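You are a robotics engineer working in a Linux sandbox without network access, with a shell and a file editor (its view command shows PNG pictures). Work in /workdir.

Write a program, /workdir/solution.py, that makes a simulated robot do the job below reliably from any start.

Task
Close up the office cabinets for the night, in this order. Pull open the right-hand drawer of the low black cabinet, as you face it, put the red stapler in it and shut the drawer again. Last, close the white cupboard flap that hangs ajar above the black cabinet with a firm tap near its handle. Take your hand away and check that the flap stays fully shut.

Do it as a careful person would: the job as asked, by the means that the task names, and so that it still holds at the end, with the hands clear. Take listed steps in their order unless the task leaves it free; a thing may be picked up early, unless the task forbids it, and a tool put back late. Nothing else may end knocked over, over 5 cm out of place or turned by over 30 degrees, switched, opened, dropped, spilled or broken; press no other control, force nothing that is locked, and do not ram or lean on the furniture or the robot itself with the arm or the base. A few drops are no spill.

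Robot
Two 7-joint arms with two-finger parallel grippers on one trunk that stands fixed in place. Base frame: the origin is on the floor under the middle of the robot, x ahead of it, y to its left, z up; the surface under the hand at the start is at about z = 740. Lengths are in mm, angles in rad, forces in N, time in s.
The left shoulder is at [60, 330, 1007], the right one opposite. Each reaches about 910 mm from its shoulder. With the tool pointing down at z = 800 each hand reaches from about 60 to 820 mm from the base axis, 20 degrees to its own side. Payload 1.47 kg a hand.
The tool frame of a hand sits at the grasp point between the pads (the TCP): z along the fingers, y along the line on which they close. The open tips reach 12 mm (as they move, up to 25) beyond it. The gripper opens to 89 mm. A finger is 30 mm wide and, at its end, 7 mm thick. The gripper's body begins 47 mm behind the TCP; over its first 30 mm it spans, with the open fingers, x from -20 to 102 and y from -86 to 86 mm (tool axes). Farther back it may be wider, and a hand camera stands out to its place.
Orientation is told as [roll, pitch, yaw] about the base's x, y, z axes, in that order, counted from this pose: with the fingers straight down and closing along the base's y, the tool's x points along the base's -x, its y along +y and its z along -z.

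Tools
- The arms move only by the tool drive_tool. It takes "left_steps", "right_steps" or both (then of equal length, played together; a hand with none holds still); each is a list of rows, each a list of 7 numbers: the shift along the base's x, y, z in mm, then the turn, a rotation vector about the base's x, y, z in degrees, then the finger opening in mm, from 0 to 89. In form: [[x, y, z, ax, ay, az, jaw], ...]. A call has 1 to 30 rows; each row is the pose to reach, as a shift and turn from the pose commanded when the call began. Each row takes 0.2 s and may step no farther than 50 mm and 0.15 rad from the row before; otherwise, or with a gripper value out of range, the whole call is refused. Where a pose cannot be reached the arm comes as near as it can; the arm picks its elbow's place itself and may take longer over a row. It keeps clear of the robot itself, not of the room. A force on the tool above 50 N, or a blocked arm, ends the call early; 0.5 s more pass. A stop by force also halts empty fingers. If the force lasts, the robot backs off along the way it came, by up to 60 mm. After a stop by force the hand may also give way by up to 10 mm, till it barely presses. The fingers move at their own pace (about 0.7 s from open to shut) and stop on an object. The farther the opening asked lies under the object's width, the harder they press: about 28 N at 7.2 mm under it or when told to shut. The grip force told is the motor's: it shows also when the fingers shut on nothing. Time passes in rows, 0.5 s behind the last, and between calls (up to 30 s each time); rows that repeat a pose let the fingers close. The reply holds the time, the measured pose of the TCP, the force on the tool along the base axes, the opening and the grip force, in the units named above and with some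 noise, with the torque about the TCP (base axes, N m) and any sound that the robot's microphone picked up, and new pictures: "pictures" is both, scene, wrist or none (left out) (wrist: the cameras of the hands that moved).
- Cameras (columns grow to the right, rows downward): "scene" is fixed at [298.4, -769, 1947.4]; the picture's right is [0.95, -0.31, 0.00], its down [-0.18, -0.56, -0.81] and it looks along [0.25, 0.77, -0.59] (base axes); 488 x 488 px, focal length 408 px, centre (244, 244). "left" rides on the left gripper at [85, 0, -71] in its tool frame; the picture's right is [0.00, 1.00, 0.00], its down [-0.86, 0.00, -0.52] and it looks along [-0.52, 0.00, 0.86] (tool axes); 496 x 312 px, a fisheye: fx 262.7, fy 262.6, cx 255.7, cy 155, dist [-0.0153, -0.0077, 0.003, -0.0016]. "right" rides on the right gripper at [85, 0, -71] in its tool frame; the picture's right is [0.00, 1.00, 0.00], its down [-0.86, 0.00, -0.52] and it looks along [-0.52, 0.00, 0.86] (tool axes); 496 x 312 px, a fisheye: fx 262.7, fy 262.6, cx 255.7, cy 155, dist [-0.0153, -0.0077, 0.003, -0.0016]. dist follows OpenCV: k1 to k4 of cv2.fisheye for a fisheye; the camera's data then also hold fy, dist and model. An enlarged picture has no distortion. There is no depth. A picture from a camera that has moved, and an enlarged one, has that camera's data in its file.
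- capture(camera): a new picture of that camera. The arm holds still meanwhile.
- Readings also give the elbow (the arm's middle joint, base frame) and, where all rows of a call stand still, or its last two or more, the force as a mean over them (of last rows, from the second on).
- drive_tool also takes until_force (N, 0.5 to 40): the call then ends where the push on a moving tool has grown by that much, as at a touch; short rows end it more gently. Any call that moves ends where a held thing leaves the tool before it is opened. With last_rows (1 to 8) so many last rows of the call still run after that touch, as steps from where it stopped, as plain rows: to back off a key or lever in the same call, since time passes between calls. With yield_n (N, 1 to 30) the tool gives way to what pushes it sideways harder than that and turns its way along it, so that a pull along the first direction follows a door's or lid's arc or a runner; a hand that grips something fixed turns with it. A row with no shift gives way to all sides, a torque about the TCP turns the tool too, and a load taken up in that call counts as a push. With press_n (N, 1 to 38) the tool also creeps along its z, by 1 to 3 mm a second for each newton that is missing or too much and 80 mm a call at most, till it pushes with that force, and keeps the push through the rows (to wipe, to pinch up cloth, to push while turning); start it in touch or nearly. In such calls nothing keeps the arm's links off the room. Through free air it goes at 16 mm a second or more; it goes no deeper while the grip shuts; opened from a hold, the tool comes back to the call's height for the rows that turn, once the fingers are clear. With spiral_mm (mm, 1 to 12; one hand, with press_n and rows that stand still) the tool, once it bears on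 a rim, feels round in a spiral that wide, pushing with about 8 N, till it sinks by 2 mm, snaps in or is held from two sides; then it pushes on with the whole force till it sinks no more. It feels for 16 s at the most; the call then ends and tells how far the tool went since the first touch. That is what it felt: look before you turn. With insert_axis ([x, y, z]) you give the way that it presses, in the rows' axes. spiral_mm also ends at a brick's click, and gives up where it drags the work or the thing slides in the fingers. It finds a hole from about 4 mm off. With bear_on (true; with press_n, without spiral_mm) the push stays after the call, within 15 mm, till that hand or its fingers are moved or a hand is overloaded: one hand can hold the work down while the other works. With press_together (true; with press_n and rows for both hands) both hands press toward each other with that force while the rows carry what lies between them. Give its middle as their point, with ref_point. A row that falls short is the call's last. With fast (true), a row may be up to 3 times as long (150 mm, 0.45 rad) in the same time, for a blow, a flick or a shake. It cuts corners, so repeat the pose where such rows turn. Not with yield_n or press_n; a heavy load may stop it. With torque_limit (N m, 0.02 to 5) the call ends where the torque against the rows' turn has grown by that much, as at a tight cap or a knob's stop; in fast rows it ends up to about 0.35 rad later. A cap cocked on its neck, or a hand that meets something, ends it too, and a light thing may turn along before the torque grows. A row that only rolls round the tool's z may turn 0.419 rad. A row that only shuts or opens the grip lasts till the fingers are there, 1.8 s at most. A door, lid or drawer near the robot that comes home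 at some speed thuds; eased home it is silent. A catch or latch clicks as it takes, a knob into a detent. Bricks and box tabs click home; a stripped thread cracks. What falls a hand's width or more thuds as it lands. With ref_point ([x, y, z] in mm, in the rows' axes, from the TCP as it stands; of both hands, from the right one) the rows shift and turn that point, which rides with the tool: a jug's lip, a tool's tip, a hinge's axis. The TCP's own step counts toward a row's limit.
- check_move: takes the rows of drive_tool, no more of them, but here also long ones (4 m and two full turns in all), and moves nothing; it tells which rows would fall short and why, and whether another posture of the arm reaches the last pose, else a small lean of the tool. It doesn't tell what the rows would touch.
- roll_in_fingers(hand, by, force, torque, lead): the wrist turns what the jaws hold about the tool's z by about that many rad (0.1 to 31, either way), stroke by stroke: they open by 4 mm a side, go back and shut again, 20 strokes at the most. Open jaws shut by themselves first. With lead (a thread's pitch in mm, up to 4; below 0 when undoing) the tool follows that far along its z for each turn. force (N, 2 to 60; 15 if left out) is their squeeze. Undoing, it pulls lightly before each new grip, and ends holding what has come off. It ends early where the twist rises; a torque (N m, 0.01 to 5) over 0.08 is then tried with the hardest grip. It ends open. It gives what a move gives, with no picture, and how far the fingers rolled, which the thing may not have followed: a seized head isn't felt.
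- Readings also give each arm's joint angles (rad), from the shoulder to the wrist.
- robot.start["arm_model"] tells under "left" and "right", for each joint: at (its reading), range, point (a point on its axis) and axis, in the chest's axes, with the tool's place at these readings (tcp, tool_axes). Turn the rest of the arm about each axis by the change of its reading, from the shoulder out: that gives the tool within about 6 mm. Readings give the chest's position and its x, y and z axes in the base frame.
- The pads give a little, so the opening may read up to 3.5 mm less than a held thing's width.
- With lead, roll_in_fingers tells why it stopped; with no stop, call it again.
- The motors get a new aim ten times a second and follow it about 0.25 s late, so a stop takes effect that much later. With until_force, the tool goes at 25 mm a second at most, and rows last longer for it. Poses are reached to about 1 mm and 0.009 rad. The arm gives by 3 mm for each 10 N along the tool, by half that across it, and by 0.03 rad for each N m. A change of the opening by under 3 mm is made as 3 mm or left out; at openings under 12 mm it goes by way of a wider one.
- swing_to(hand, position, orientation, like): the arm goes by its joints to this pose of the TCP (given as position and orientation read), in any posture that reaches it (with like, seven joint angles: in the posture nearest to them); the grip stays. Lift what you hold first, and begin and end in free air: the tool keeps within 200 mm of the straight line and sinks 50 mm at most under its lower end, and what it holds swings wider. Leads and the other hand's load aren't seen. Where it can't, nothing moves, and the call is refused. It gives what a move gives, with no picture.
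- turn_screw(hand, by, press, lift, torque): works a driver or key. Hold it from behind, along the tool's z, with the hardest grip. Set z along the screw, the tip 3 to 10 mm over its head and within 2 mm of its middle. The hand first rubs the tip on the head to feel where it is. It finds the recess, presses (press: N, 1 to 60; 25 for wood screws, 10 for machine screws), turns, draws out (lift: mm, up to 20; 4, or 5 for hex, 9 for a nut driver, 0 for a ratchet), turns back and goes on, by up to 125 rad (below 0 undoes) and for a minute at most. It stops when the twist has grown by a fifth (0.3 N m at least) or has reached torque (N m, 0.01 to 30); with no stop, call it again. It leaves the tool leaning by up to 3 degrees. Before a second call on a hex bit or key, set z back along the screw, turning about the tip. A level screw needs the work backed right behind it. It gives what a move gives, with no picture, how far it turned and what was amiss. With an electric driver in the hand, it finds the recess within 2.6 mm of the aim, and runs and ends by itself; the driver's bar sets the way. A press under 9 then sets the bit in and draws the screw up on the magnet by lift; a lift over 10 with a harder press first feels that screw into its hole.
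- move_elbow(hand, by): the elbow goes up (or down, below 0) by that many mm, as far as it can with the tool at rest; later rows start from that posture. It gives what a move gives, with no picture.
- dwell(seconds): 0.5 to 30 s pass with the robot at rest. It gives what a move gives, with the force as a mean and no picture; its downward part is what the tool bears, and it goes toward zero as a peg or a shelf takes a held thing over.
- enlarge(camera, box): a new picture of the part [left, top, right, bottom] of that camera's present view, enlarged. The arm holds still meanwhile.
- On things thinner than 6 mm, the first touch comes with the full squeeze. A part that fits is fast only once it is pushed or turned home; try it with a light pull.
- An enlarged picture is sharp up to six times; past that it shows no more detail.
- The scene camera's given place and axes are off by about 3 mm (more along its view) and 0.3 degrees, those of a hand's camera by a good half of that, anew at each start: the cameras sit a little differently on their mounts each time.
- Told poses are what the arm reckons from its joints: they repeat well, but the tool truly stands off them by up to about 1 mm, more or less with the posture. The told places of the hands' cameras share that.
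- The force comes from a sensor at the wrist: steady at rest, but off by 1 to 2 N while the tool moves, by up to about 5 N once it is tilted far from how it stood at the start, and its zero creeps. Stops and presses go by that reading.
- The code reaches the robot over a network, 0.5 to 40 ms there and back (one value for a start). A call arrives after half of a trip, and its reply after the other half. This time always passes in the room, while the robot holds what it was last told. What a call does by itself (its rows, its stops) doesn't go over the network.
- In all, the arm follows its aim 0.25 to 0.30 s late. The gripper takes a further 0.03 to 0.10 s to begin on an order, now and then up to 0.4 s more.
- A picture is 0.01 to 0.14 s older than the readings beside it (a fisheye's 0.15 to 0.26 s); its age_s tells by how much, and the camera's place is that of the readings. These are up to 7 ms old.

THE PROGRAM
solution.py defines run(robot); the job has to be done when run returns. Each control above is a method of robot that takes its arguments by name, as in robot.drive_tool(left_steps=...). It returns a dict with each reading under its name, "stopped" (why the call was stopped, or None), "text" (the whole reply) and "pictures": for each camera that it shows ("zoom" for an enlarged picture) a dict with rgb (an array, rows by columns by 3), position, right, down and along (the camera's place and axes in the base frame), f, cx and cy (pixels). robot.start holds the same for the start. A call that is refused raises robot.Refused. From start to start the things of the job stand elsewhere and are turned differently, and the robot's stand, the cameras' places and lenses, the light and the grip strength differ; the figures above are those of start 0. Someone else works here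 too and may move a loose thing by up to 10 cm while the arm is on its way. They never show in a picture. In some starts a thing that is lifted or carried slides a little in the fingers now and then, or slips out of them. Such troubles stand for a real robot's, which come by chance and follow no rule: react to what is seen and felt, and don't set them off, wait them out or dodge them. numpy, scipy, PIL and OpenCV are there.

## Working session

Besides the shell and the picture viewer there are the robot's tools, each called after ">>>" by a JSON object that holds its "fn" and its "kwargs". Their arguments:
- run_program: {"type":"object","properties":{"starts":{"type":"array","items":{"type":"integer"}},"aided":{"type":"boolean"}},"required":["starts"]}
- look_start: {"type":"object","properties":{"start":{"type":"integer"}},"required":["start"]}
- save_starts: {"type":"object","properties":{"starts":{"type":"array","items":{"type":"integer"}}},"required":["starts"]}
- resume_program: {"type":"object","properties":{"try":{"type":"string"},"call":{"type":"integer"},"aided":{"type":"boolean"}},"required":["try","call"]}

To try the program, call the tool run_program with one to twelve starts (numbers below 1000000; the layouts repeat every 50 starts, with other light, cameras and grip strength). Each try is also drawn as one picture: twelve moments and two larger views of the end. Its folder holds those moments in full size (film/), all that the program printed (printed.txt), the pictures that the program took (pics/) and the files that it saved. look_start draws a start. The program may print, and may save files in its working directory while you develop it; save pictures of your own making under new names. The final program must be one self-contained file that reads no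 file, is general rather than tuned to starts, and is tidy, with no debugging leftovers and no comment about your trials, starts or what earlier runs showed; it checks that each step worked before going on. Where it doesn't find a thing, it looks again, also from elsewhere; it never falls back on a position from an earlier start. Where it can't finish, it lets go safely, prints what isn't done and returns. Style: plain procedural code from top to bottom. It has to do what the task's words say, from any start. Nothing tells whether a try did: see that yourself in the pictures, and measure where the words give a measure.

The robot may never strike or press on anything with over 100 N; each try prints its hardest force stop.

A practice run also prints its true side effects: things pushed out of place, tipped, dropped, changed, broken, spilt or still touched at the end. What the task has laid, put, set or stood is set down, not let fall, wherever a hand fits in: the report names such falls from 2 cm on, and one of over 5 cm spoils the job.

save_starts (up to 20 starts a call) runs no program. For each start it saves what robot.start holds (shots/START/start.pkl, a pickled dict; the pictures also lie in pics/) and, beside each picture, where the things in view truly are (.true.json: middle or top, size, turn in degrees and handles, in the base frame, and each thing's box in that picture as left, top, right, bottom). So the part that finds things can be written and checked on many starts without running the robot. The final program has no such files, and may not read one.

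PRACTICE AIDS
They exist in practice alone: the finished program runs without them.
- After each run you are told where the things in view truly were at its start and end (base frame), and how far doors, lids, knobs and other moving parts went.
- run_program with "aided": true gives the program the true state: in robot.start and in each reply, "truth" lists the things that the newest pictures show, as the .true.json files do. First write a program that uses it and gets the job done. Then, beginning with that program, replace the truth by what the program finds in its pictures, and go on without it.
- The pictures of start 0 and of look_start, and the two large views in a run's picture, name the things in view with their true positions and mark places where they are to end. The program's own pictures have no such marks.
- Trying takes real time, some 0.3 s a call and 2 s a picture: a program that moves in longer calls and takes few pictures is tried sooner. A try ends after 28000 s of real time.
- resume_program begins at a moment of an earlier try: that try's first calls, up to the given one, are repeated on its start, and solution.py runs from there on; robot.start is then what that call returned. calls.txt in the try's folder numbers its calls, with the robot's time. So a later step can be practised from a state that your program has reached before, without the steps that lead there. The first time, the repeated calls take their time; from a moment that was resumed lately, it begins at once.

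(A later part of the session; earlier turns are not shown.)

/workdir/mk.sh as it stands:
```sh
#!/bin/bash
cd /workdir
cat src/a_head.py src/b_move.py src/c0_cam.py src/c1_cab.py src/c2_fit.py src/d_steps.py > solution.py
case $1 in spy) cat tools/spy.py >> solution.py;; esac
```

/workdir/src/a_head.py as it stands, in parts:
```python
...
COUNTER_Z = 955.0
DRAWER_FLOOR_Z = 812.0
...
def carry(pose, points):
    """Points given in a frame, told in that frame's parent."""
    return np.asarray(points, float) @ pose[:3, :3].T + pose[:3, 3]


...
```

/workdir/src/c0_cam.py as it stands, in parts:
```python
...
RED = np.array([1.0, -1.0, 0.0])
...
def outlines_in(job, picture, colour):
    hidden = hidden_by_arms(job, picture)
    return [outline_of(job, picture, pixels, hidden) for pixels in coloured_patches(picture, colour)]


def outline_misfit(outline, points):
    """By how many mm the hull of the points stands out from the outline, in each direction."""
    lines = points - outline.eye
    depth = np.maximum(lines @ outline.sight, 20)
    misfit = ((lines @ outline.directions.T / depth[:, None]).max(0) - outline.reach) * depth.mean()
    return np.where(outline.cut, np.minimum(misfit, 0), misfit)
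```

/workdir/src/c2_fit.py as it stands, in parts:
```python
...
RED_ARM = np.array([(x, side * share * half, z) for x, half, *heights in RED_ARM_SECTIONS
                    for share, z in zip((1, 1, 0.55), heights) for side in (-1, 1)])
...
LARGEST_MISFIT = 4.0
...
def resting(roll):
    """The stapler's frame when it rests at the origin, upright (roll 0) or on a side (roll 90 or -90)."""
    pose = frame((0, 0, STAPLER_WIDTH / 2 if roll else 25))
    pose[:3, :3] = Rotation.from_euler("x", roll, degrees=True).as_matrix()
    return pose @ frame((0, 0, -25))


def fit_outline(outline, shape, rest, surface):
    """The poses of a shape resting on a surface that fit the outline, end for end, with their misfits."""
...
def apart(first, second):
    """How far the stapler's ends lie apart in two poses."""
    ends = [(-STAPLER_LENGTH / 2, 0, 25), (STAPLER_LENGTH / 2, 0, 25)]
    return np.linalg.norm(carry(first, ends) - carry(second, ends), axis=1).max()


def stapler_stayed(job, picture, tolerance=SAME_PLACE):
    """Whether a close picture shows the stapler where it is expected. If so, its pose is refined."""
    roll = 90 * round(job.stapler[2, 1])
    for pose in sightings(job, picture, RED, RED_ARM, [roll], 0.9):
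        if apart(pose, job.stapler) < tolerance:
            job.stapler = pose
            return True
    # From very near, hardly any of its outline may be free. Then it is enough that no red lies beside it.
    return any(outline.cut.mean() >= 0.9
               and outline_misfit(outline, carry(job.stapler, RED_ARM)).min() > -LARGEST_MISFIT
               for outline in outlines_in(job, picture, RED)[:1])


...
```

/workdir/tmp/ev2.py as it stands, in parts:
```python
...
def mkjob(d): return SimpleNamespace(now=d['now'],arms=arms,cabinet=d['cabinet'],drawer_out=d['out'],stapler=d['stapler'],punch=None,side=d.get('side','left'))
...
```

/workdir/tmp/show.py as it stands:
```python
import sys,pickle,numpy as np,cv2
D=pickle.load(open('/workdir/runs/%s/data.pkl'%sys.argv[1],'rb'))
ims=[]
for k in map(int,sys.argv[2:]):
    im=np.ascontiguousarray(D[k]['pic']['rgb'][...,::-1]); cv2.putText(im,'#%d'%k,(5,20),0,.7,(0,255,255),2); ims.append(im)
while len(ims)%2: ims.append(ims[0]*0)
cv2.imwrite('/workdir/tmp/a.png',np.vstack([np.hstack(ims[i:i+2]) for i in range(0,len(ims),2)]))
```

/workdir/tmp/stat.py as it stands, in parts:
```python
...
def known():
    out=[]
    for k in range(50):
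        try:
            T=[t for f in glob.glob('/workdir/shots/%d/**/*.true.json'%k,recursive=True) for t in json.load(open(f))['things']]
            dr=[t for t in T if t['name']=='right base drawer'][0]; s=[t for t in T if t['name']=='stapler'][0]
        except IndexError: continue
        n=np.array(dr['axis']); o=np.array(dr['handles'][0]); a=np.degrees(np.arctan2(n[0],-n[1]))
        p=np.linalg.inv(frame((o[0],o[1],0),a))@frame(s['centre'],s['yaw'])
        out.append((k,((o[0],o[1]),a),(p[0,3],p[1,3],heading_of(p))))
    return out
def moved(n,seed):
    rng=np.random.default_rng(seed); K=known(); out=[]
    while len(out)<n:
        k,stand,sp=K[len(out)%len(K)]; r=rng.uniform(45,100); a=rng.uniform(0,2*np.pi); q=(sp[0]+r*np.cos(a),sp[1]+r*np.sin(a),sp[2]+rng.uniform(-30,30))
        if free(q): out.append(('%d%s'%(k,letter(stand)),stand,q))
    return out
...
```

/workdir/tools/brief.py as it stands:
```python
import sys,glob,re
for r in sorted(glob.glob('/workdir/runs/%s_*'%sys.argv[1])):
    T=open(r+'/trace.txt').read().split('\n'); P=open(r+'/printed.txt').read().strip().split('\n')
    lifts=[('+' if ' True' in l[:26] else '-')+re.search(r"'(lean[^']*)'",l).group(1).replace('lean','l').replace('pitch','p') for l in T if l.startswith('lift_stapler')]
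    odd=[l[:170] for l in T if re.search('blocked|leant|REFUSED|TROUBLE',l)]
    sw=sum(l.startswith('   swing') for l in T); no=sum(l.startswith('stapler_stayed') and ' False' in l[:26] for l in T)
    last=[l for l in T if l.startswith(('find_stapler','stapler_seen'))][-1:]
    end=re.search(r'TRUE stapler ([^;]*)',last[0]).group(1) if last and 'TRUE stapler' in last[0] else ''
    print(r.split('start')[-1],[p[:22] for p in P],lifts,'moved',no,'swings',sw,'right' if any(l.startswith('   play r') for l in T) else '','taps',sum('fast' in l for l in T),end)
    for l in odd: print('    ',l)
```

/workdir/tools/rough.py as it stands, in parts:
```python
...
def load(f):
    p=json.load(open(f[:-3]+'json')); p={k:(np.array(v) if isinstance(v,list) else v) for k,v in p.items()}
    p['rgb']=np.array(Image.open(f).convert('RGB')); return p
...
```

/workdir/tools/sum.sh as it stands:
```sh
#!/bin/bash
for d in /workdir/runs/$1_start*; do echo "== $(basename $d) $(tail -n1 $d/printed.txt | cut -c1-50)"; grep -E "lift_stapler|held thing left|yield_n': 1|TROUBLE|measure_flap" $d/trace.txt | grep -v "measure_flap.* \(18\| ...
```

>>> {"fn": "run_program", "kwargs": {"starts": [736,737,738,739,740,741,742,743,744,745,746,747], "aided": true}}

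```text
start 736: the program ran to its end; ended at 124 s after 64 calls; force stops 0; side effects: none; picture: runs/094_start736/film.png
truly, at the start (base frame, mm): right base drawer middle [438.0, 734.0, 841.0], slid to 0.0 (shut 0.0, open 374.0); stapler middle [467.0, 713.0, 971.0], turned 32.0 degrees; right cupboard flap middle [234.0, 688.0, 1580.0], turned to 20.0 degrees (shut 0.0, open 85.0); hole punch lever middle [274.0, 680.0, 1013.0], turned to -0.0 degrees (shut 0.0, open 16.0)
truly, at the end (base frame, mm): right base drawer middle [438.0, 733.0, 841.0], slid to 0.2 (shut 0.0, open 374.0); right cupboard flap middle [234.0, 759.0, 1571.0], turned to -0.0 degrees (shut 0.0, open 85.0)
truly, parts that move: right base drawer slides from 0 (shut) to 374 (open) mm: 0 at the start, 0 to 297.8 on the way, 0.2 at the end; right cupboard flap turns from 0 (shut) to 85 (open) degrees: 20 at the start, -0 to 20 on the way, -0 at the end; hole punch lever turns from 0 (shut) to 16 (open) degrees: -0 at the start, -0 to -0 on the way, -0 at the end; stapler arm turns from 0 (shut) to 9 (open) degrees: -0 at the start, -0 to -0 on the way, -0 at the end; middle base drawer slides from 0 (shut) to 374 (open) mm: 0 at the start, 0 to 0 on the way, 0 at the end; right base door turns from 0 (shut) to 100 (open) degrees: 0 at the start, 0 to 0 on the way, 0 at the end
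Done: the stapler is in the shut drawer, and the flap stays shut.

start 737: the program ran to its end; ended at 218 s after 147 calls; force stops 0; side effects: none; picture: runs/094_start737/film.png
truly, at the start (base frame, mm): right base drawer middle [899.0, 138.0, 841.0], slid to 0.0 (shut 0.0, open 374.0); stapler middle [858.0, 26.0, 971.0], turned -125.0 degrees; right cupboard flap middle [722.0, 250.0, 1580.0], turned to 20.0 degrees (shut 0.0, open 85.0); price list middle [580.0, 339.0, 959.0], turned 39.0 degrees; service log middle [318.0, 601.0, 961.0], turned 45.0 degrees; colour meter middle [477.0, -432.0, 855.0], turned -105.0 degrees
truly, at the end (base frame, mm): right base drawer middle [899.0, 138.0, 841.0], slid to 0.0 (shut 0.0, open 374.0); right cupboard flap middle [773.0, 300.0, 1571.0], turned to -0.0 degrees (shut 0.0, open 85.0)
truly, parts that move: right base drawer slides from 0 (shut) to 374 (open) mm: 0 at the start, 0 to 296.6 on the way, 0 at the end; right cupboard flap turns from 0 (shut) to 85 (open) degrees: 20 at the start, -0 to 20 on the way, -0 at the end; stapler arm turns from 0 (shut) to 9 (open) degrees: -0 at the start, -0 to 0.8 on the way, -0 at the end; hole punch lever turns from 0 (shut) to 16 (open) degrees: -0 at the start, -0 to -0 on the way, -0 at the end; middle base drawer slides from 0 (shut) to 374 (open) mm: 0 at the start, 0 to 0 on the way, 0 at the end; right base door turns from 0 (shut) to 100 (open) degrees: 0 at the start, 0 to 0 on the way, 0 at the end
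The stapler slipped out of the fingers.
Done: the stapler is in the shut drawer, and the flap stays shut.

start 738: the program ran to its end; ended at 153 s after 87 calls; force stops 0; side effects: none; picture: runs/094_start738/film.png
truly, at the start (base frame, mm): right base drawer middle [864.0, 174.0, 841.0], slid to 0.0 (shut 0.0, open 374.0); stapler middle [892.0, 104.0, 971.0], turned 50.0 degrees; right cupboard flap middle [687.0, 285.0, 1580.0], turned to 20.0 degrees (shut 0.0, open 85.0); price list middle [544.0, 375.0, 959.0], turned 39.0 degrees; colour meter middle [442.0, -397.0, 855.0], turned -105.0 degrees; service log middle [283.0, 636.0, 961.0], turned 45.0 degrees; hole punch lever middle [710.0, 252.0, 1013.0], turned to -0.0 degrees (shut 0.0, open 16.0)
truly, at the end (base frame, mm): right base drawer middle [864.0, 174.0, 841.0], slid to 0.1 (shut 0.0, open 374.0); right cupboard flap middle [737.0, 336.0, 1571.0], turned to 0.0 degrees (shut 0.0, open 85.0); mains cable spool middle [417.0, -785.0, 925.0], turned -135.0 degrees
truly, parts that move: right base drawer slides from 0 (shut) to 374 (open) mm: 0 at the start, 0 to 297 on the way, 0.1 at the end; right cupboard flap turns from 0 (shut) to 85 (open) degrees: 20 at the start, 0 to 20 on the way, 0 at the end; hole punch lever turns from 0 (shut) to 16 (open) degrees: -0 at the start, -0 to -0 on the way, -0 at the end; stapler arm turns from 0 (shut) to 9 (open) degrees: -0 at the start, -0 to 0.7 on the way, -0 at the end; middle base drawer slides from 0 (shut) to 374 (open) mm: 0 at the start, 0 to 0 on the way, 0 at the end; right base door turns from 0 (shut) to 100 (open) degrees: 0 at the start, 0 to 0 on the way, 0 at the end
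Done: the stapler is in the shut drawer, and the flap stays shut.

start 739: the program ran to its end; ended at 147 s after 87 calls; force stops 0; side effects: none; picture: runs/094_start739/film.png
truly, at the start (base frame, mm): right base drawer middle [899.0, 138.0, 841.0], slid to 0.0 (shut 0.0, open 374.0); stapler middle [915.0, 81.0, 971.0], turned 151.0 degrees; right cupboard flap middle [722.0, 250.0, 1580.0], turned to 20.0 degrees (shut 0.0, open 85.0); price list middle [580.0, 339.0, 959.0], turned 39.0 degrees; service log middle [318.0, 601.0, 961.0], turned 45.0 degrees; colour meter middle [477.0, -432.0, 855.0], turned -105.0 degrees
truly, at the end (base frame, mm): right base drawer middle [899.0, 138.0, 841.0], slid to 0.0 (shut 0.0, open 374.0); right cupboard flap middle [773.0, 300.0, 1571.0], turned to 0.0 degrees (shut 0.0, open 85.0)
truly, parts that move: right base drawer slides from 0 (shut) to 374 (open) mm: 0 at the start, 0 to 296.4 on the way, 0 at the end; right cupboard flap turns from 0 (shut) to 85 (open) degrees: 20 at the start, 0 to 20 on the way, 0 at the end; hole punch lever turns from 0 (shut) to 16 (open) degrees: -0 at the start, -0 to -0 on the way, -0 at the end; stapler arm turns from 0 (shut) to 9 (open) degrees: -0 at the start, -0 to 1.5 on the way, -0 at the end; middle base drawer slides from 0 (shut) to 374 (open) mm: 0 at the start, 0 to 0 on the way, 0 at the end; right base door turns from 0 (shut) to 100 (open) degrees: 0 at the start, 0 to 0 on the way, 0 at the end
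Done: the stapler is in the shut drawer, and the flap stays shut.

start 740: the program ran to its end; ended at 125 s after 65 calls; force stops 0; side effects: none; picture: runs/094_start740/film.png
truly, at the start (base frame, mm): right base drawer middle [864.0, 174.0, 841.0], slid to 0.0 (shut 0.0, open 374.0); stapler middle [826.0, 117.0, 971.0], turned -16.0 degrees; right cupboard flap middle [687.0, 285.0, 1580.0], turned to 20.0 degrees (shut 0.0, open 85.0); price list middle [544.0, 375.0, 959.0], turned 39.0 degrees; colour meter middle [442.0, -397.0, 855.0], turned -105.0 degrees; service log middle [283.0, 636.0, 961.0], turned 45.0 degrees; hole punch lever middle [710.0, 252.0, 1013.0], turned to -0.0 degrees (shut 0.0, open 16.0)
truly, at the end (base frame, mm): right base drawer middle [864.0, 174.0, 841.0], slid to 0.0 (shut 0.0, open 374.0); right cupboard flap middle [737.0, 336.0, 1571.0], turned to 0.0 degrees (shut 0.0, open 85.0); mains cable spool middle [417.0, -785.0, 925.0], turned -135.0 degrees
truly, parts that move: right base drawer slides from 0 (shut) to 374 (open) mm: 0 at the start, 0 to 296.8 on the way, 0 at the end; right cupboard flap turns from 0 (shut) to 85 (open) degrees: 20 at the start, 0 to 20 on the way, 0 at the end; hole punch lever turns from 0 (shut) to 16 (open) degrees: -0 at the start, -0 to -0 on the way, -0 at the end; stapler arm turns from 0 (shut) to 9 (open) degrees: -0 at the start, -0 to -0 on the way, -0 at the end; middle base drawer slides from 0 (shut) to 374 (open) mm: 0 at the start, 0 to 0 on the way, 0 at the end; right base door turns from 0 (shut) to 100 (open) degrees: 0 at the start, 0 to 0 on the way, 0 at the end
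Done: the stapler is in the shut drawer, and the flap stays shut.

start 741: the program ran to its end; ended at 124 s after 65 calls; force stops 0; side effects: none; picture: runs/094_start741/film.png
truly, at the start (base frame, mm): right base drawer middle [438.0, 684.0, 841.0], slid to 0.0 (shut 0.0, open 374.0); stapler middle [467.0, 529.0, 971.0], turned 19.0 degrees; right cupboard flap middle [234.0, 638.0, 1580.0], turned to 20.0 degrees (shut 0.0, open 85.0); stapler arm middle [468.0, 529.0, 996.0], turned to -0.0 degrees (shut 0.0, open 9.0); hole punch lever middle [274.0, 630.0, 1013.0], turned to -0.0 degrees (shut 0.0, open 16.0); hole punch middle [270.0, 640.0, 974.0], turned 20.0 degrees; sealed deionised water bottle middle [630.0, 630.0, 1110.0], turned -30.0 degrees
truly, at the end (base frame, mm): right base drawer middle [438.0, 684.0, 841.0], slid to -0.0 (shut 0.0, open 374.0); right cupboard flap middle [234.0, 709.0, 1571.0], turned to -0.0 degrees (shut 0.0, open 85.0)
truly, parts that move: right base drawer slides from 0 (shut) to 374 (open) mm: 0 at the start, 0 to 297.2 on the way, -0 at the end; right cupboard flap turns from 0 (shut) to 85 (open) degrees: 20 at the start, -0 to 20 on the way, -0 at the end; stapler arm turns from 0 (shut) to 9 (open) degrees: -0 at the start, -0 to -0 on the way, -0 at the end; hole punch lever turns from 0 (shut) to 16 (open) degrees: -0 at the start, -0 to -0 on the way, -0 at the end; middle base drawer slides from 0 (shut) to 374 (open) mm: 0 at the start, 0 to 0 on the way, 0 at the end; right base door turns from 0 (shut) to 100 (open) degrees: 0 at the start, 0 to 0 on the way, 0 at the end
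Done: the stapler is in the shut drawer, and the flap stays shut.

start 742: the program ran to its end; ended at 120 s after 62 calls; force stops 0; side effects: none; picture: runs/094_start742/film.png
truly, at the start (base frame, mm): right base drawer middle [864.0, 174.0, 841.0], slid to 0.0 (shut 0.0, open 374.0); stapler middle [825.0, 62.0, 971.0], turned -157.0 degrees; right cupboard flap middle [687.0, 285.0, 1580.0], turned to 20.0 degrees (shut 0.0, open 85.0); price list middle [544.0, 375.0, 959.0], turned 39.0 degrees; colour meter middle [442.0, -397.0, 855.0], turned -105.0 degrees; service log middle [283.0, 636.0, 961.0], turned 45.0 degrees; hole punch lever middle [710.0, 252.0, 1013.0], turned to -0.0 degrees (shut 0.0, open 16.0)
truly, at the end (base frame, mm): right base drawer middle [864.0, 174.0, 841.0], slid to 0.0 (shut 0.0, open 374.0); right cupboard flap middle [737.0, 336.0, 1571.0], turned to -0.0 degrees (shut 0.0, open 85.0); mains cable spool middle [417.0, -785.0, 925.0], turned -135.0 degrees
truly, parts that move: right base drawer slides from 0 (shut) to 374 (open) mm: 0 at the start, 0 to 298.4 on the way, 0 at the end; right cupboard flap turns from 0 (shut) to 85 (open) degrees: 20 at the start, -0 to 20 on the way, -0 at the end; hole punch lever turns from 0 (shut) to 16 (open) degrees: -0 at the start, -0 to -0 on the way, -0 at the end; stapler arm turns from 0 (shut) to 9 (open) degrees: -0 at the start, -0 to -0 on the way, -0 at the end; middle base drawer slides from 0 (shut) to 374 (open) mm: 0 at the start, 0 to 0 on the way, 0 at the end; right base door turns from 0 (shut) to 100 (open) degrees: 0 at the start, 0 to 0 on the way, 0 at the end
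Done: the stapler is in the shut drawer, and the flap stays shut.

start 743: the program ran to its end; ended at 175 s after 100 calls; force stops 0; side effects: none; picture: runs/094_start743/film.png
truly, at the start (base frame, mm): right base drawer middle [864.0, 174.0, 841.0], slid to 0.0 (shut 0.0, open 374.0); stapler middle [827.0, 91.0, 971.0], turned -114.0 degrees; right cupboard flap middle [687.0, 285.0, 1580.0], turned to 20.0 degrees (shut 0.0, open 85.0); price list middle [544.0, 375.0, 959.0], turned 39.0 degrees; colour meter middle [442.0, -397.0, 855.0], turned -105.0 degrees; service log middle [283.0, 636.0, 961.0], turned 45.0 degrees; hole punch lever middle [710.0, 252.0, 1013.0], turned to -0.0 degrees (shut 0.0, open 16.0)
truly, at the end (base frame, mm): right base drawer middle [864.0, 174.0, 841.0], slid to 0.0 (shut 0.0, open 374.0); right cupboard flap middle [737.0, 336.0, 1571.0], turned to 0.0 degrees (shut 0.0, open 85.0); mains cable spool middle [417.0, -785.0, 925.0], turned -135.0 degrees
truly, parts that move: right base drawer slides from 0 (shut) to 374 (open) mm: 0 at the start, 0 to 296.1 on the way, 0 at the end; right cupboard flap turns from 0 (shut) to 85 (open) degrees: 20 at the start, 0 to 20 on the way, 0 at the end; hole punch lever turns from 0 (shut) to 16 (open) degrees: -0 at the start, -0 to -0 on the way, -0 at the end; stapler arm turns from 0 (shut) to 9 (open) degrees: -0 at the start, -0 to 0.2 on the way, -0 at the end; middle base drawer slides from 0 (shut) to 374 (open) mm: 0 at the start, 0 to 0 on the way, 0 at the end; right base door turns from 0 (shut) to 100 (open) degrees: 0 at the start, 0 to 0 on the way, 0 at the end
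Done: the stapler is in the shut drawer, and the flap stays shut.

start 744: the program ran to its end; ended at 125 s after 64 calls; force stops 1, the hardest at 50 N; side effects: none; picture: runs/094_start744/film.png
truly, at the start (base frame, mm): right base drawer middle [828.0, 138.0, 841.0], slid to 0.0 (shut 0.0, open 374.0); stapler middle [803.0, 79.0, 971.0], turned -57.0 degrees; right cupboard flap middle [652.0, 250.0, 1580.0], turned to 20.0 degrees (shut 0.0, open 85.0); price list middle [509.0, 339.0, 959.0], turned 39.0 degrees; service log middle [247.0, 601.0, 961.0], turned 45.0 degrees; colour meter middle [407.0, -432.0, 855.0], turned -105.0 degrees; grants binder middle [594.0, 608.0, 1112.0], turned -45.0 degrees; leases binder middle [547.0, 655.0, 1112.0], turned -45.0 degrees; hole punch lever middle [674.0, 217.0, 1013.0], turned to -0.0 degrees (shut 0.0, open 16.0); travel binder middle [501.0, 701.0, 1112.0], turned -45.0 degrees; middle base drawer middle [516.0, 451.0, 841.0], slid to 0.0 (shut 0.0, open 374.0)
truly, at the end (base frame, mm): right base drawer middle [828.0, 138.0, 841.0], slid to 0.0 (shut 0.0, open 374.0); right cupboard flap middle [702.0, 300.0, 1571.0], turned to 0.0 degrees (shut 0.0, open 85.0); colour meter middle [407.0, -432.0, 855.0], turned -105.0 degrees; mains cable spool middle [382.0, -820.0, 925.0], turned -135.0 degrees
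truly, parts that move: right base drawer slides from 0 (shut) to 374 (open) mm: 0 at the start, 0 to 297.6 on the way, 0 at the end; right cupboard flap turns from 0 (shut) to 85 (open) degrees: 20 at the start, -0 to 20 on the way, 0 at the end; hole punch lever turns from 0 (shut) to 16 (open) degrees: -0 at the start, -0 to -0 on the way, -0 at the end; middle base drawer slides from 0 (shut) to 374 (open) mm: 0 at the start, 0 to 0 on the way, 0 at the end; stapler arm turns from 0 (shut) to 9 (open) degrees: -0 at the start, -0 to -0 on the way, -0 at the end; right base door turns from 0 (shut) to 100 (open) degrees: 0 at the start, 0 to 0 on the way, 0 at the end
Done: the stapler is in the shut drawer, and the flap stays shut.

start 745: the program ran to its end; ended at 155 s after 88 calls; force stops 0; side effects: none; picture: runs/094_start745/film.png
truly, at the start (base frame, mm): right base drawer middle [899.0, 138.0, 841.0], slid to 0.0 (shut 0.0, open 374.0); stapler middle [847.0, 17.0, 971.0], turned -56.0 degrees; right cupboard flap middle [722.0, 250.0, 1580.0], turned to 20.0 degrees (shut 0.0, open 85.0); price list middle [580.0, 339.0, 959.0], turned 39.0 degrees; service log middle [318.0, 601.0, 961.0], turned 45.0 degrees; colour meter middle [477.0, -432.0, 855.0], turned -105.0 degrees
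truly, at the end (base frame, mm): right base drawer middle [899.0, 138.0, 841.0], slid to 0.0 (shut 0.0, open 374.0); right cupboard flap middle [773.0, 300.0, 1571.0], turned to 0.0 degrees (shut 0.0, open 85.0)
truly, parts that move: right base drawer slides from 0 (shut) to 374 (open) mm: 0 at the start, 0 to 296 on the way, 0 at the end; right cupboard flap turns from 0 (shut) to 85 (open) degrees: 20 at the start, 0 to 20 on the way, 0 at the end; stapler arm turns from 0 (shut) to 9 (open) degrees: -0 at the start, -0 to 0.3 on the way, -0 at the end; hole punch lever turns from 0 (shut) to 16 (open) degrees: -0 at the start, -0 to -0 on the way, -0 at the end; middle base drawer slides from 0 (shut) to 374 (open) mm: 0 at the start, 0 to 0 on the way, 0 at the end; right base door turns from 0 (shut) to 100 (open) degrees: 0 at the start, 0 to 0 on the way, 0 at the end
Done: the stapler is in the shut drawer, and the flap stays shut.

start 746: the program ran to its end; ended at 155 s after 94 calls; force stops 0; side effects: none; picture: runs/094_start746/film.png
truly, at the start (base frame, mm): right base drawer middle [864.0, 174.0, 841.0], slid to 0.0 (shut 0.0, open 374.0); stapler middle [815.0, 102.0, 971.0], turned 12.0 degrees; right cupboard flap middle [687.0, 285.0, 1580.0], turned to 20.0 degrees (shut 0.0, open 85.0); price list middle [544.0, 375.0, 959.0], turned 39.0 degrees; colour meter middle [442.0, -397.0, 855.0], turned -105.0 degrees; service log middle [283.0, 636.0, 961.0], turned 45.0 degrees; hole punch lever middle [710.0, 252.0, 1013.0], turned to -0.0 degrees (shut 0.0, open 16.0)
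truly, at the end (base frame, mm): right base drawer middle [864.0, 174.0, 841.0], slid to 0.0 (shut 0.0, open 374.0); right cupboard flap middle [737.0, 336.0, 1571.0], turned to 0.0 degrees (shut 0.0, open 85.0); mains cable spool middle [417.0, -785.0, 925.0], turned -135.0 degrees
truly, parts that move: right base drawer slides from 0 (shut) to 374 (open) mm: 0 at the start, 0 to 296.7 on the way, 0 at the end; right cupboard flap turns from 0 (shut) to 85 (open) degrees: 20 at the start, 0 to 20 on the way, 0 at the end; hole punch lever turns from 0 (shut) to 16 (open) degrees: -0 at the start, -0 to -0 on the way, -0 at the end; stapler arm turns from 0 (shut) to 9 (open) degrees: -0 at the start, -0 to -0 on the way, -0 at the end; middle base drawer slides from 0 (shut) to 374 (open) mm: 0 at the start, 0 to 0 on the way, 0 at the end; right base door turns from 0 (shut) to 100 (open) degrees: 0 at the start, 0 to 0 on the way, 0 at the end
The stapler slipped out of the fingers.
Done: the stapler is in the shut drawer, and the flap stays shut.

start 747: the program ran to its end; ended at 196 s after 124 calls; force stops 0; side effects: none; picture: runs/094_start747/film.png
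truly, at the start (base frame, mm): right base drawer middle [899.0, 138.0, 841.0], slid to 0.0 (shut 0.0, open 374.0); stapler middle [863.0, 27.0, 971.0], turned -89.0 degrees; right cupboard flap middle [722.0, 250.0, 1580.0], turned to 20.0 degrees (shut 0.0, open 85.0); price list middle [580.0, 339.0, 959.0], turned 39.0 degrees; service log middle [318.0, 601.0, 961.0], turned 45.0 degrees; colour meter middle [477.0, -432.0, 855.0], turned -105.0 degrees
truly, at the end (base frame, mm): right base drawer middle [899.0, 138.0, 841.0], slid to -0.0 (shut 0.0, open 374.0); right cupboard flap middle [773.0, 300.0, 1571.0], turned to 0.0 degrees (shut 0.0, open 85.0)
truly, parts that move: right base drawer slides from 0 (shut) to 374 (open) mm: 0 at the start, 0 to 296.5 on the way, -0 at the end; right cupboard flap turns from 0 (shut) to 85 (open) degrees: 20 at the start, 0 to 20 on the way, 0 at the end; stapler arm turns from 0 (shut) to 9 (open) degrees: -0 at the start, -0 to 0.2 on the way, -0 at the end; hole punch lever turns from 0 (shut) to 16 (open) degrees: -0 at the start, -0 to -0 on the way, -0 at the end; middle base drawer slides from 0 (shut) to 374 (open) mm: 0 at the start, 0 to 0 on the way, 0 at the end; right base door turns from 0 (shut) to 100 (open) degrees: 0 at the start, 0 to 0 on the way, 0 at the end
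Done: the stapler is in the shut drawer, and the flap stays shut.
```

```bash
cd /workdir && python3 tools/brief.py 094
```

```text
736 ['Done: the stapler is i'] ['+l1 p62 h32'] moved 0 swings 2  taps 1 [   1. -106.  812.] h32 r0 tilt 0
737 ['The stapler slipped ou', 'Done: the stapler is i'] ['+l40 p38 h54', '+l0 p54 h32', '-l0 p72 h-125', '-l0 p72 h-124', '+l1 p62 h-114'] moved 2 swings 2  taps 1 [  -0. -105.  812.] h-139 r0 tilt 0
738 ['Done: the stapler is i'] ['+l44 p43 h53', '+l1 p54 h37'] moved 0 swings 2  taps 1 [  -0. -107.  812.] h55 r0 tilt 0
739 ['Done: the stapler is i'] ['+l36 p33 h51', '+l6 p62 h34'] moved 0 swings 1  taps 1 [ -3. -81. 812.] h-153 r0 tilt 0
740 ['Done: the stapler is i'] ['+l0 p54 h38'] moved 0 swings 2  taps 1 [   1. -106.  812.] h28 r0 tilt 0
741 ['Done: the stapler is i'] ['+l0 p85 h28'] moved 0 swings 2  taps 1 [  -3. -108.  812.] h19 r0 tilt 0
742 ['Done: the stapler is i'] ['+l2 p48 h30'] moved 0 swings 1  taps 1 [   1. -107.  812.] h-142 r0 tilt 0
743 ['Done: the stapler is i'] ['+l30 p48 h54', '+l1 p54 h40'] moved 1 swings 2  taps 1 [   2. -106.  812.] h-172 r0 tilt 0
744 ['Done: the stapler is i'] ['+l6 p54 h39'] moved 0 swings 2  taps 1 [  -2. -107.  812.] h-11 r0 tilt 0
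745 ['Done: the stapler is i'] ['+l5 p43 h50', '+l0 p54 h39'] moved 0 swings 3  taps 1 [  -1. -105.  812.] h23 r0 tilt 0
746 ['The stapler slipped ou', 'Done: the stapler is i'] ['+l1 p54 h39', '+l1 p72 h-113'] moved 1 swings 0  taps 1 [  -1. -109.  812.] h38 r0 tilt 0
747 ['Done: the stapler is i'] ['+l42 p43 h54', '+l1 p43 h49', '+l1 p54 h38'] moved 1 swings 2  taps 1 [   5. -104.  812.] h23 r0 tilt 0
```

```bash
cd /workdir && grep -E "^(lift_stapler|find_stapler|stapler_stayed)" runs/094_start737/trace.txt | sed -e 's/; handle.*//' -e "s/'punch.*')//" | cut -c1-170 | tail -24; grep -B3 -A6 "lift_stapler #1[0-9] True" runs/094_start737/trace.txt | grep play | cut -c1-260
```

```text
stapler_stayed #9 True [ 20.  72. 955.] h-126 r0 TRUE stapler [ 23.  72. 955.] h-126 r0 tilt 0
stapler_stayed #10 True [ 21.  72. 955.] h-126 r0 TRUE stapler [ 23.  72. 955.] h-126 r0 tilt 0
stapler_stayed #11 True [ 22.  75. 955.] h-126 r0 TRUE stapler [ 23.  72. 955.] h-126 r0 tilt 0
stapler_stayed #12 True [ 21.  75. 955.] h-126 r0 TRUE stapler [ 22.  73. 955.] h-126 r0 tilt 0
lift_stapler #13 True (38.0, 27.9, 'lean0 pitch54 h32') TRUE stapler [ 22.  73. 968.] h-126 r0 tilt 0
find_stapler #14  ('[ 23. -81. 812.] h-137 r0',  TRUE stapler [ 24. -80. 812.] h-138 r0 tilt 0
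stapler_stayed #15 True [ 23. -79. 812.] h-138 r0 TRUE stapler [ 24. -80. 812.] h-138 r0 tilt 0
stapler_stayed #16 True [ 24. -79. 812.] h-138 r0 TRUE stapler [ 24. -80. 812.] h-138 r0 tilt 0
stapler_stayed #17 True [ 24. -79. 812.] h-138 r0 TRUE stapler [ 24. -80. 812.] h-138 r0 tilt 0
stapler_stayed #18 False [ 23. -79. 812.] h-138 r0 TRUE stapler [ 23. -79. 812.] h-138 r0 tilt 0
lift_stapler #18 False (38.0, 28.0, 'lean0 pitch72 h-125') TRUE stapler [ 23. -79. 812.] h-138 r0 tilt 0
find_stapler #19  ('[ 21. -79. 812.] h-138 r0',  TRUE stapler [ 23. -79. 812.] h-138 r0 tilt 0
stapler_stayed #20 True [ 22. -77. 812.] h-138 r0 TRUE stapler [ 23. -79. 812.] h-138 r0 tilt 0
stapler_stayed #21 True [ 22. -78. 812.] h-138 r0 TRUE stapler [ 23. -79. 812.] h-138 r0 tilt 0
stapler_stayed #22 True [ 22. -78. 812.] h-138 r0 TRUE stapler [ 23. -79. 812.] h-138 r0 tilt 0
stapler_stayed #23 False [ 22. -78. 813.] h-138 r0 TRUE stapler [ 21. -77. 812.] h-139 r0 tilt 0
lift_stapler #23 False (38.0, 28.6, 'lean0 pitch72 h-124') TRUE stapler [ 21. -77. 812.] h-139 r0 tilt 0
find_stapler #24  ('[ 20. -78. 812.] h-138 r0',  TRUE stapler [ 21. -77. 812.] h-139 r0 tilt 0
stapler_stayed #25 True [ 20. -76. 812.] h-138 r0 TRUE stapler [ 21. -77. 812.] h-139 r0 tilt 0
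stapler_stayed #26 True [ 20. -76. 812.] h-139 r0 TRUE stapler [ 21. -77. 812.] h-139 r0 tilt 0
stapler_stayed #27 True [ 23. -74. 812.] h-139 r0 TRUE stapler [ 21. -77. 812.] h-139 r0 tilt 0
stapler_stayed #28 True [ 22. -73. 812.] h-139 r0 TRUE stapler [ 21. -77. 812.] h-139 r0 tilt 0
lift_stapler #29 True (38.0, 27.7, 'lean1 pitch62 h-114') TRUE stapler [ 21. -75. 823.] h-139 r0 tilt 0
find_stapler #30  ('[  -2. -105.  812.] h-138 r0',  TRUE stapler [  -0. -105.  812.] h-139 r0 tilt 0
   play l t90 n3 [ 12.  60. 986.] miss 1 F [-1.3 -2.3  2.3] T [-0.06  0.06 -0.02] w 38.0 q [ 0.6  0.9 -0.3  0.9 -0.1  0.9  0.7]   
   play l t93 n1 [ 13.  60. 998.] miss 1 F [-0.4  0.4 -2.2] T [-0.06  0.03 -0.05] w 38.0 q [ 0.6  0.9 -0.3  0.8 -0.1  0.9  0.7]   
   play l t97 n12 [ -12. -115.  943.] miss 21 F [-0.3  0.8  0.6] T [-0.11  0.1  -0.09] w 0.0 q [ 0.9  0.6 -0.3  1.5 -0.3  0.5  0.8]  stopped in row 11 (left hand): the held thing left the tool; the commanded pose is now the measured  
   play l t99 n3 [ -13. -115.  942.] miss 1 F [-0.4  0.3  0.6] T [-0.05  0.04 -0.05] w 80.0 q [ 0.9  0.6 -0.3  1.5 -0.3  0.5  0.8]   
   play l t100 n4 [ -50. -144. 1029.] miss 2 F [-0.6  0.4  0.4] T [-0.08  0.03 -0.06] w 80.0 q [ 1.   0.4 -0.3  1.6 -0.3  0.7  0.8]   
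   play l t102 n5 [ -90.  -99. 1191.] miss 1 F [-0.9  0.9  0.5] T [-0.1   0.04 -0.17] w 88.8 q [ 1.1  0.1 -0.5  1.7 -1.   0.7  1.2]   
   play l t103 n1 [ -89. -101. 1191.] miss 1 F [-0.9  0.4  0.5] T [-0.07  0.05 -0.11] w 88.8 q [ 1.1  0.1 -0.5  1.7 -0.9  0.7  1.2]   
```

```bash
cd /workdir && python3 tmp/show.py 094_start737 17 18 23 28 && cat > tmp/ev3.py <<'EOF'
import sys,pickle,glob
exec(open('/workdir/tmp/ev2.py').read().split("def ext2")[0])
D=pickle.load(open('/workdir/runs/%s/data.pkl'%sys.argv[1],'rb'))
for i in map(int,sys.argv[2:]):
    d=D[i]; job=mkjob(d)
    for o in outlines_in(job,d['pic'],RED):
        print(i,'cut',round(o.cut.mean(),2),'misfit',outline_misfit(o,carry(d['stapler'],RED_ARM)).round(0).astype(int))
        for s in (COUNTER_Z,DRAWER_FLOOR_Z):
            print('   ',[(round(m,1),p[:3,3].round(),round(apart(p,d['stapler']))) for m,p in fit_outline(o,RED_ARM,resting(0),s)])
EOF
python3 tmp/ev3.py 094_start737 18 23 | sed 's/np.float64//g; s/array//g'
```

```text
18 cut 1.0 misfit [ 0  0  0  0  0  0  0  0  0 -4 -4 -4 -5 -5 -4 -3 -2 -1  0  0  0  0  0 -1  0  0  0  0  0  0  0  0  0  0  0  0]
    [((nan), ([ 68., -39., 955.]), 254), ((nan), ([ 71., -37., 955.]), 156)]
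    [((inf), ([ 39., -61., 812.]), 24), ((nan), ([ 59., -44., 812.]), 199)]
23 cut 1.0 misfit [ 0  0  0  0  0  0  0  0  0 -4 -4 -4 -5 -5 -4 -3 -3 -2  0 -1 -1 -1 -1 -1  0  0  0  0  0  0  0  0  0  0  0  0]
    [((nan), ([ 66., -39., 955.]), 253), ((nan), ([ 69., -36., 955.]), 156)]
    [((nan), ([ 39., -60., 812.]), 24), ((inf), ([ 58., -42., 812.]), 201)]<string>:85: RuntimeWarning: invalid value encountered in scalar divide
<string>:85: RuntimeWarning: divide by zero encountered in scalar divide
```

View /workdir/tmp/a.png

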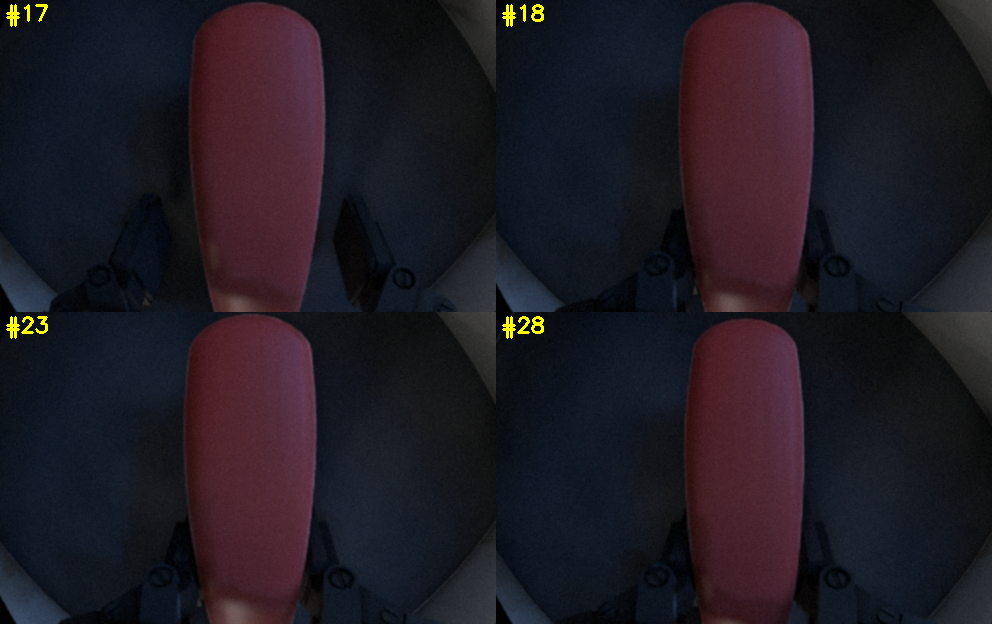

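```bash
cd /workdir && python3 - <<'EOF'
p='src/c2_fit.py'; s=open(p).read()
s=s.replace('''    return any(outline.cut.mean() >= 0.9
               and outline_misfit(outline, carry(job.stapler, RED_ARM)).min() > -LARGEST_MISFIT
''','''    return any(outline.cut.mean() >= 0.9 and outline_misfit(outline, carry(job.stapler, RED_ARM)).min() > -tolerance / 2
''')
s=s.replace('''    return any(outline.cut.mean() >= 0.9 and outline_misfit(outline, carry(job.stapler, RED_ARM)).min() > -tolerance / 2
               for outline''','''    expected = carry(job.stapler, RED_ARM)
    return any(outline.cut.mean() >= 0.9 and outline_misfit(outline, expected).min() > -tolerance / 2
               for outline''')
open(p,'w').write(s)
EOF
./mk.sh spy; sed -i 's/K\[len(out)%len(K)\]/K[len(out)%len(K)]/; s/%k,recursive/%(300+k),recursive/' tmp/stat.py; (timeout 1500 python3 tmp/stat.py 300 1 > tmp/stat_v9.txt 2>&1 &)
```

```text
(no output)
```

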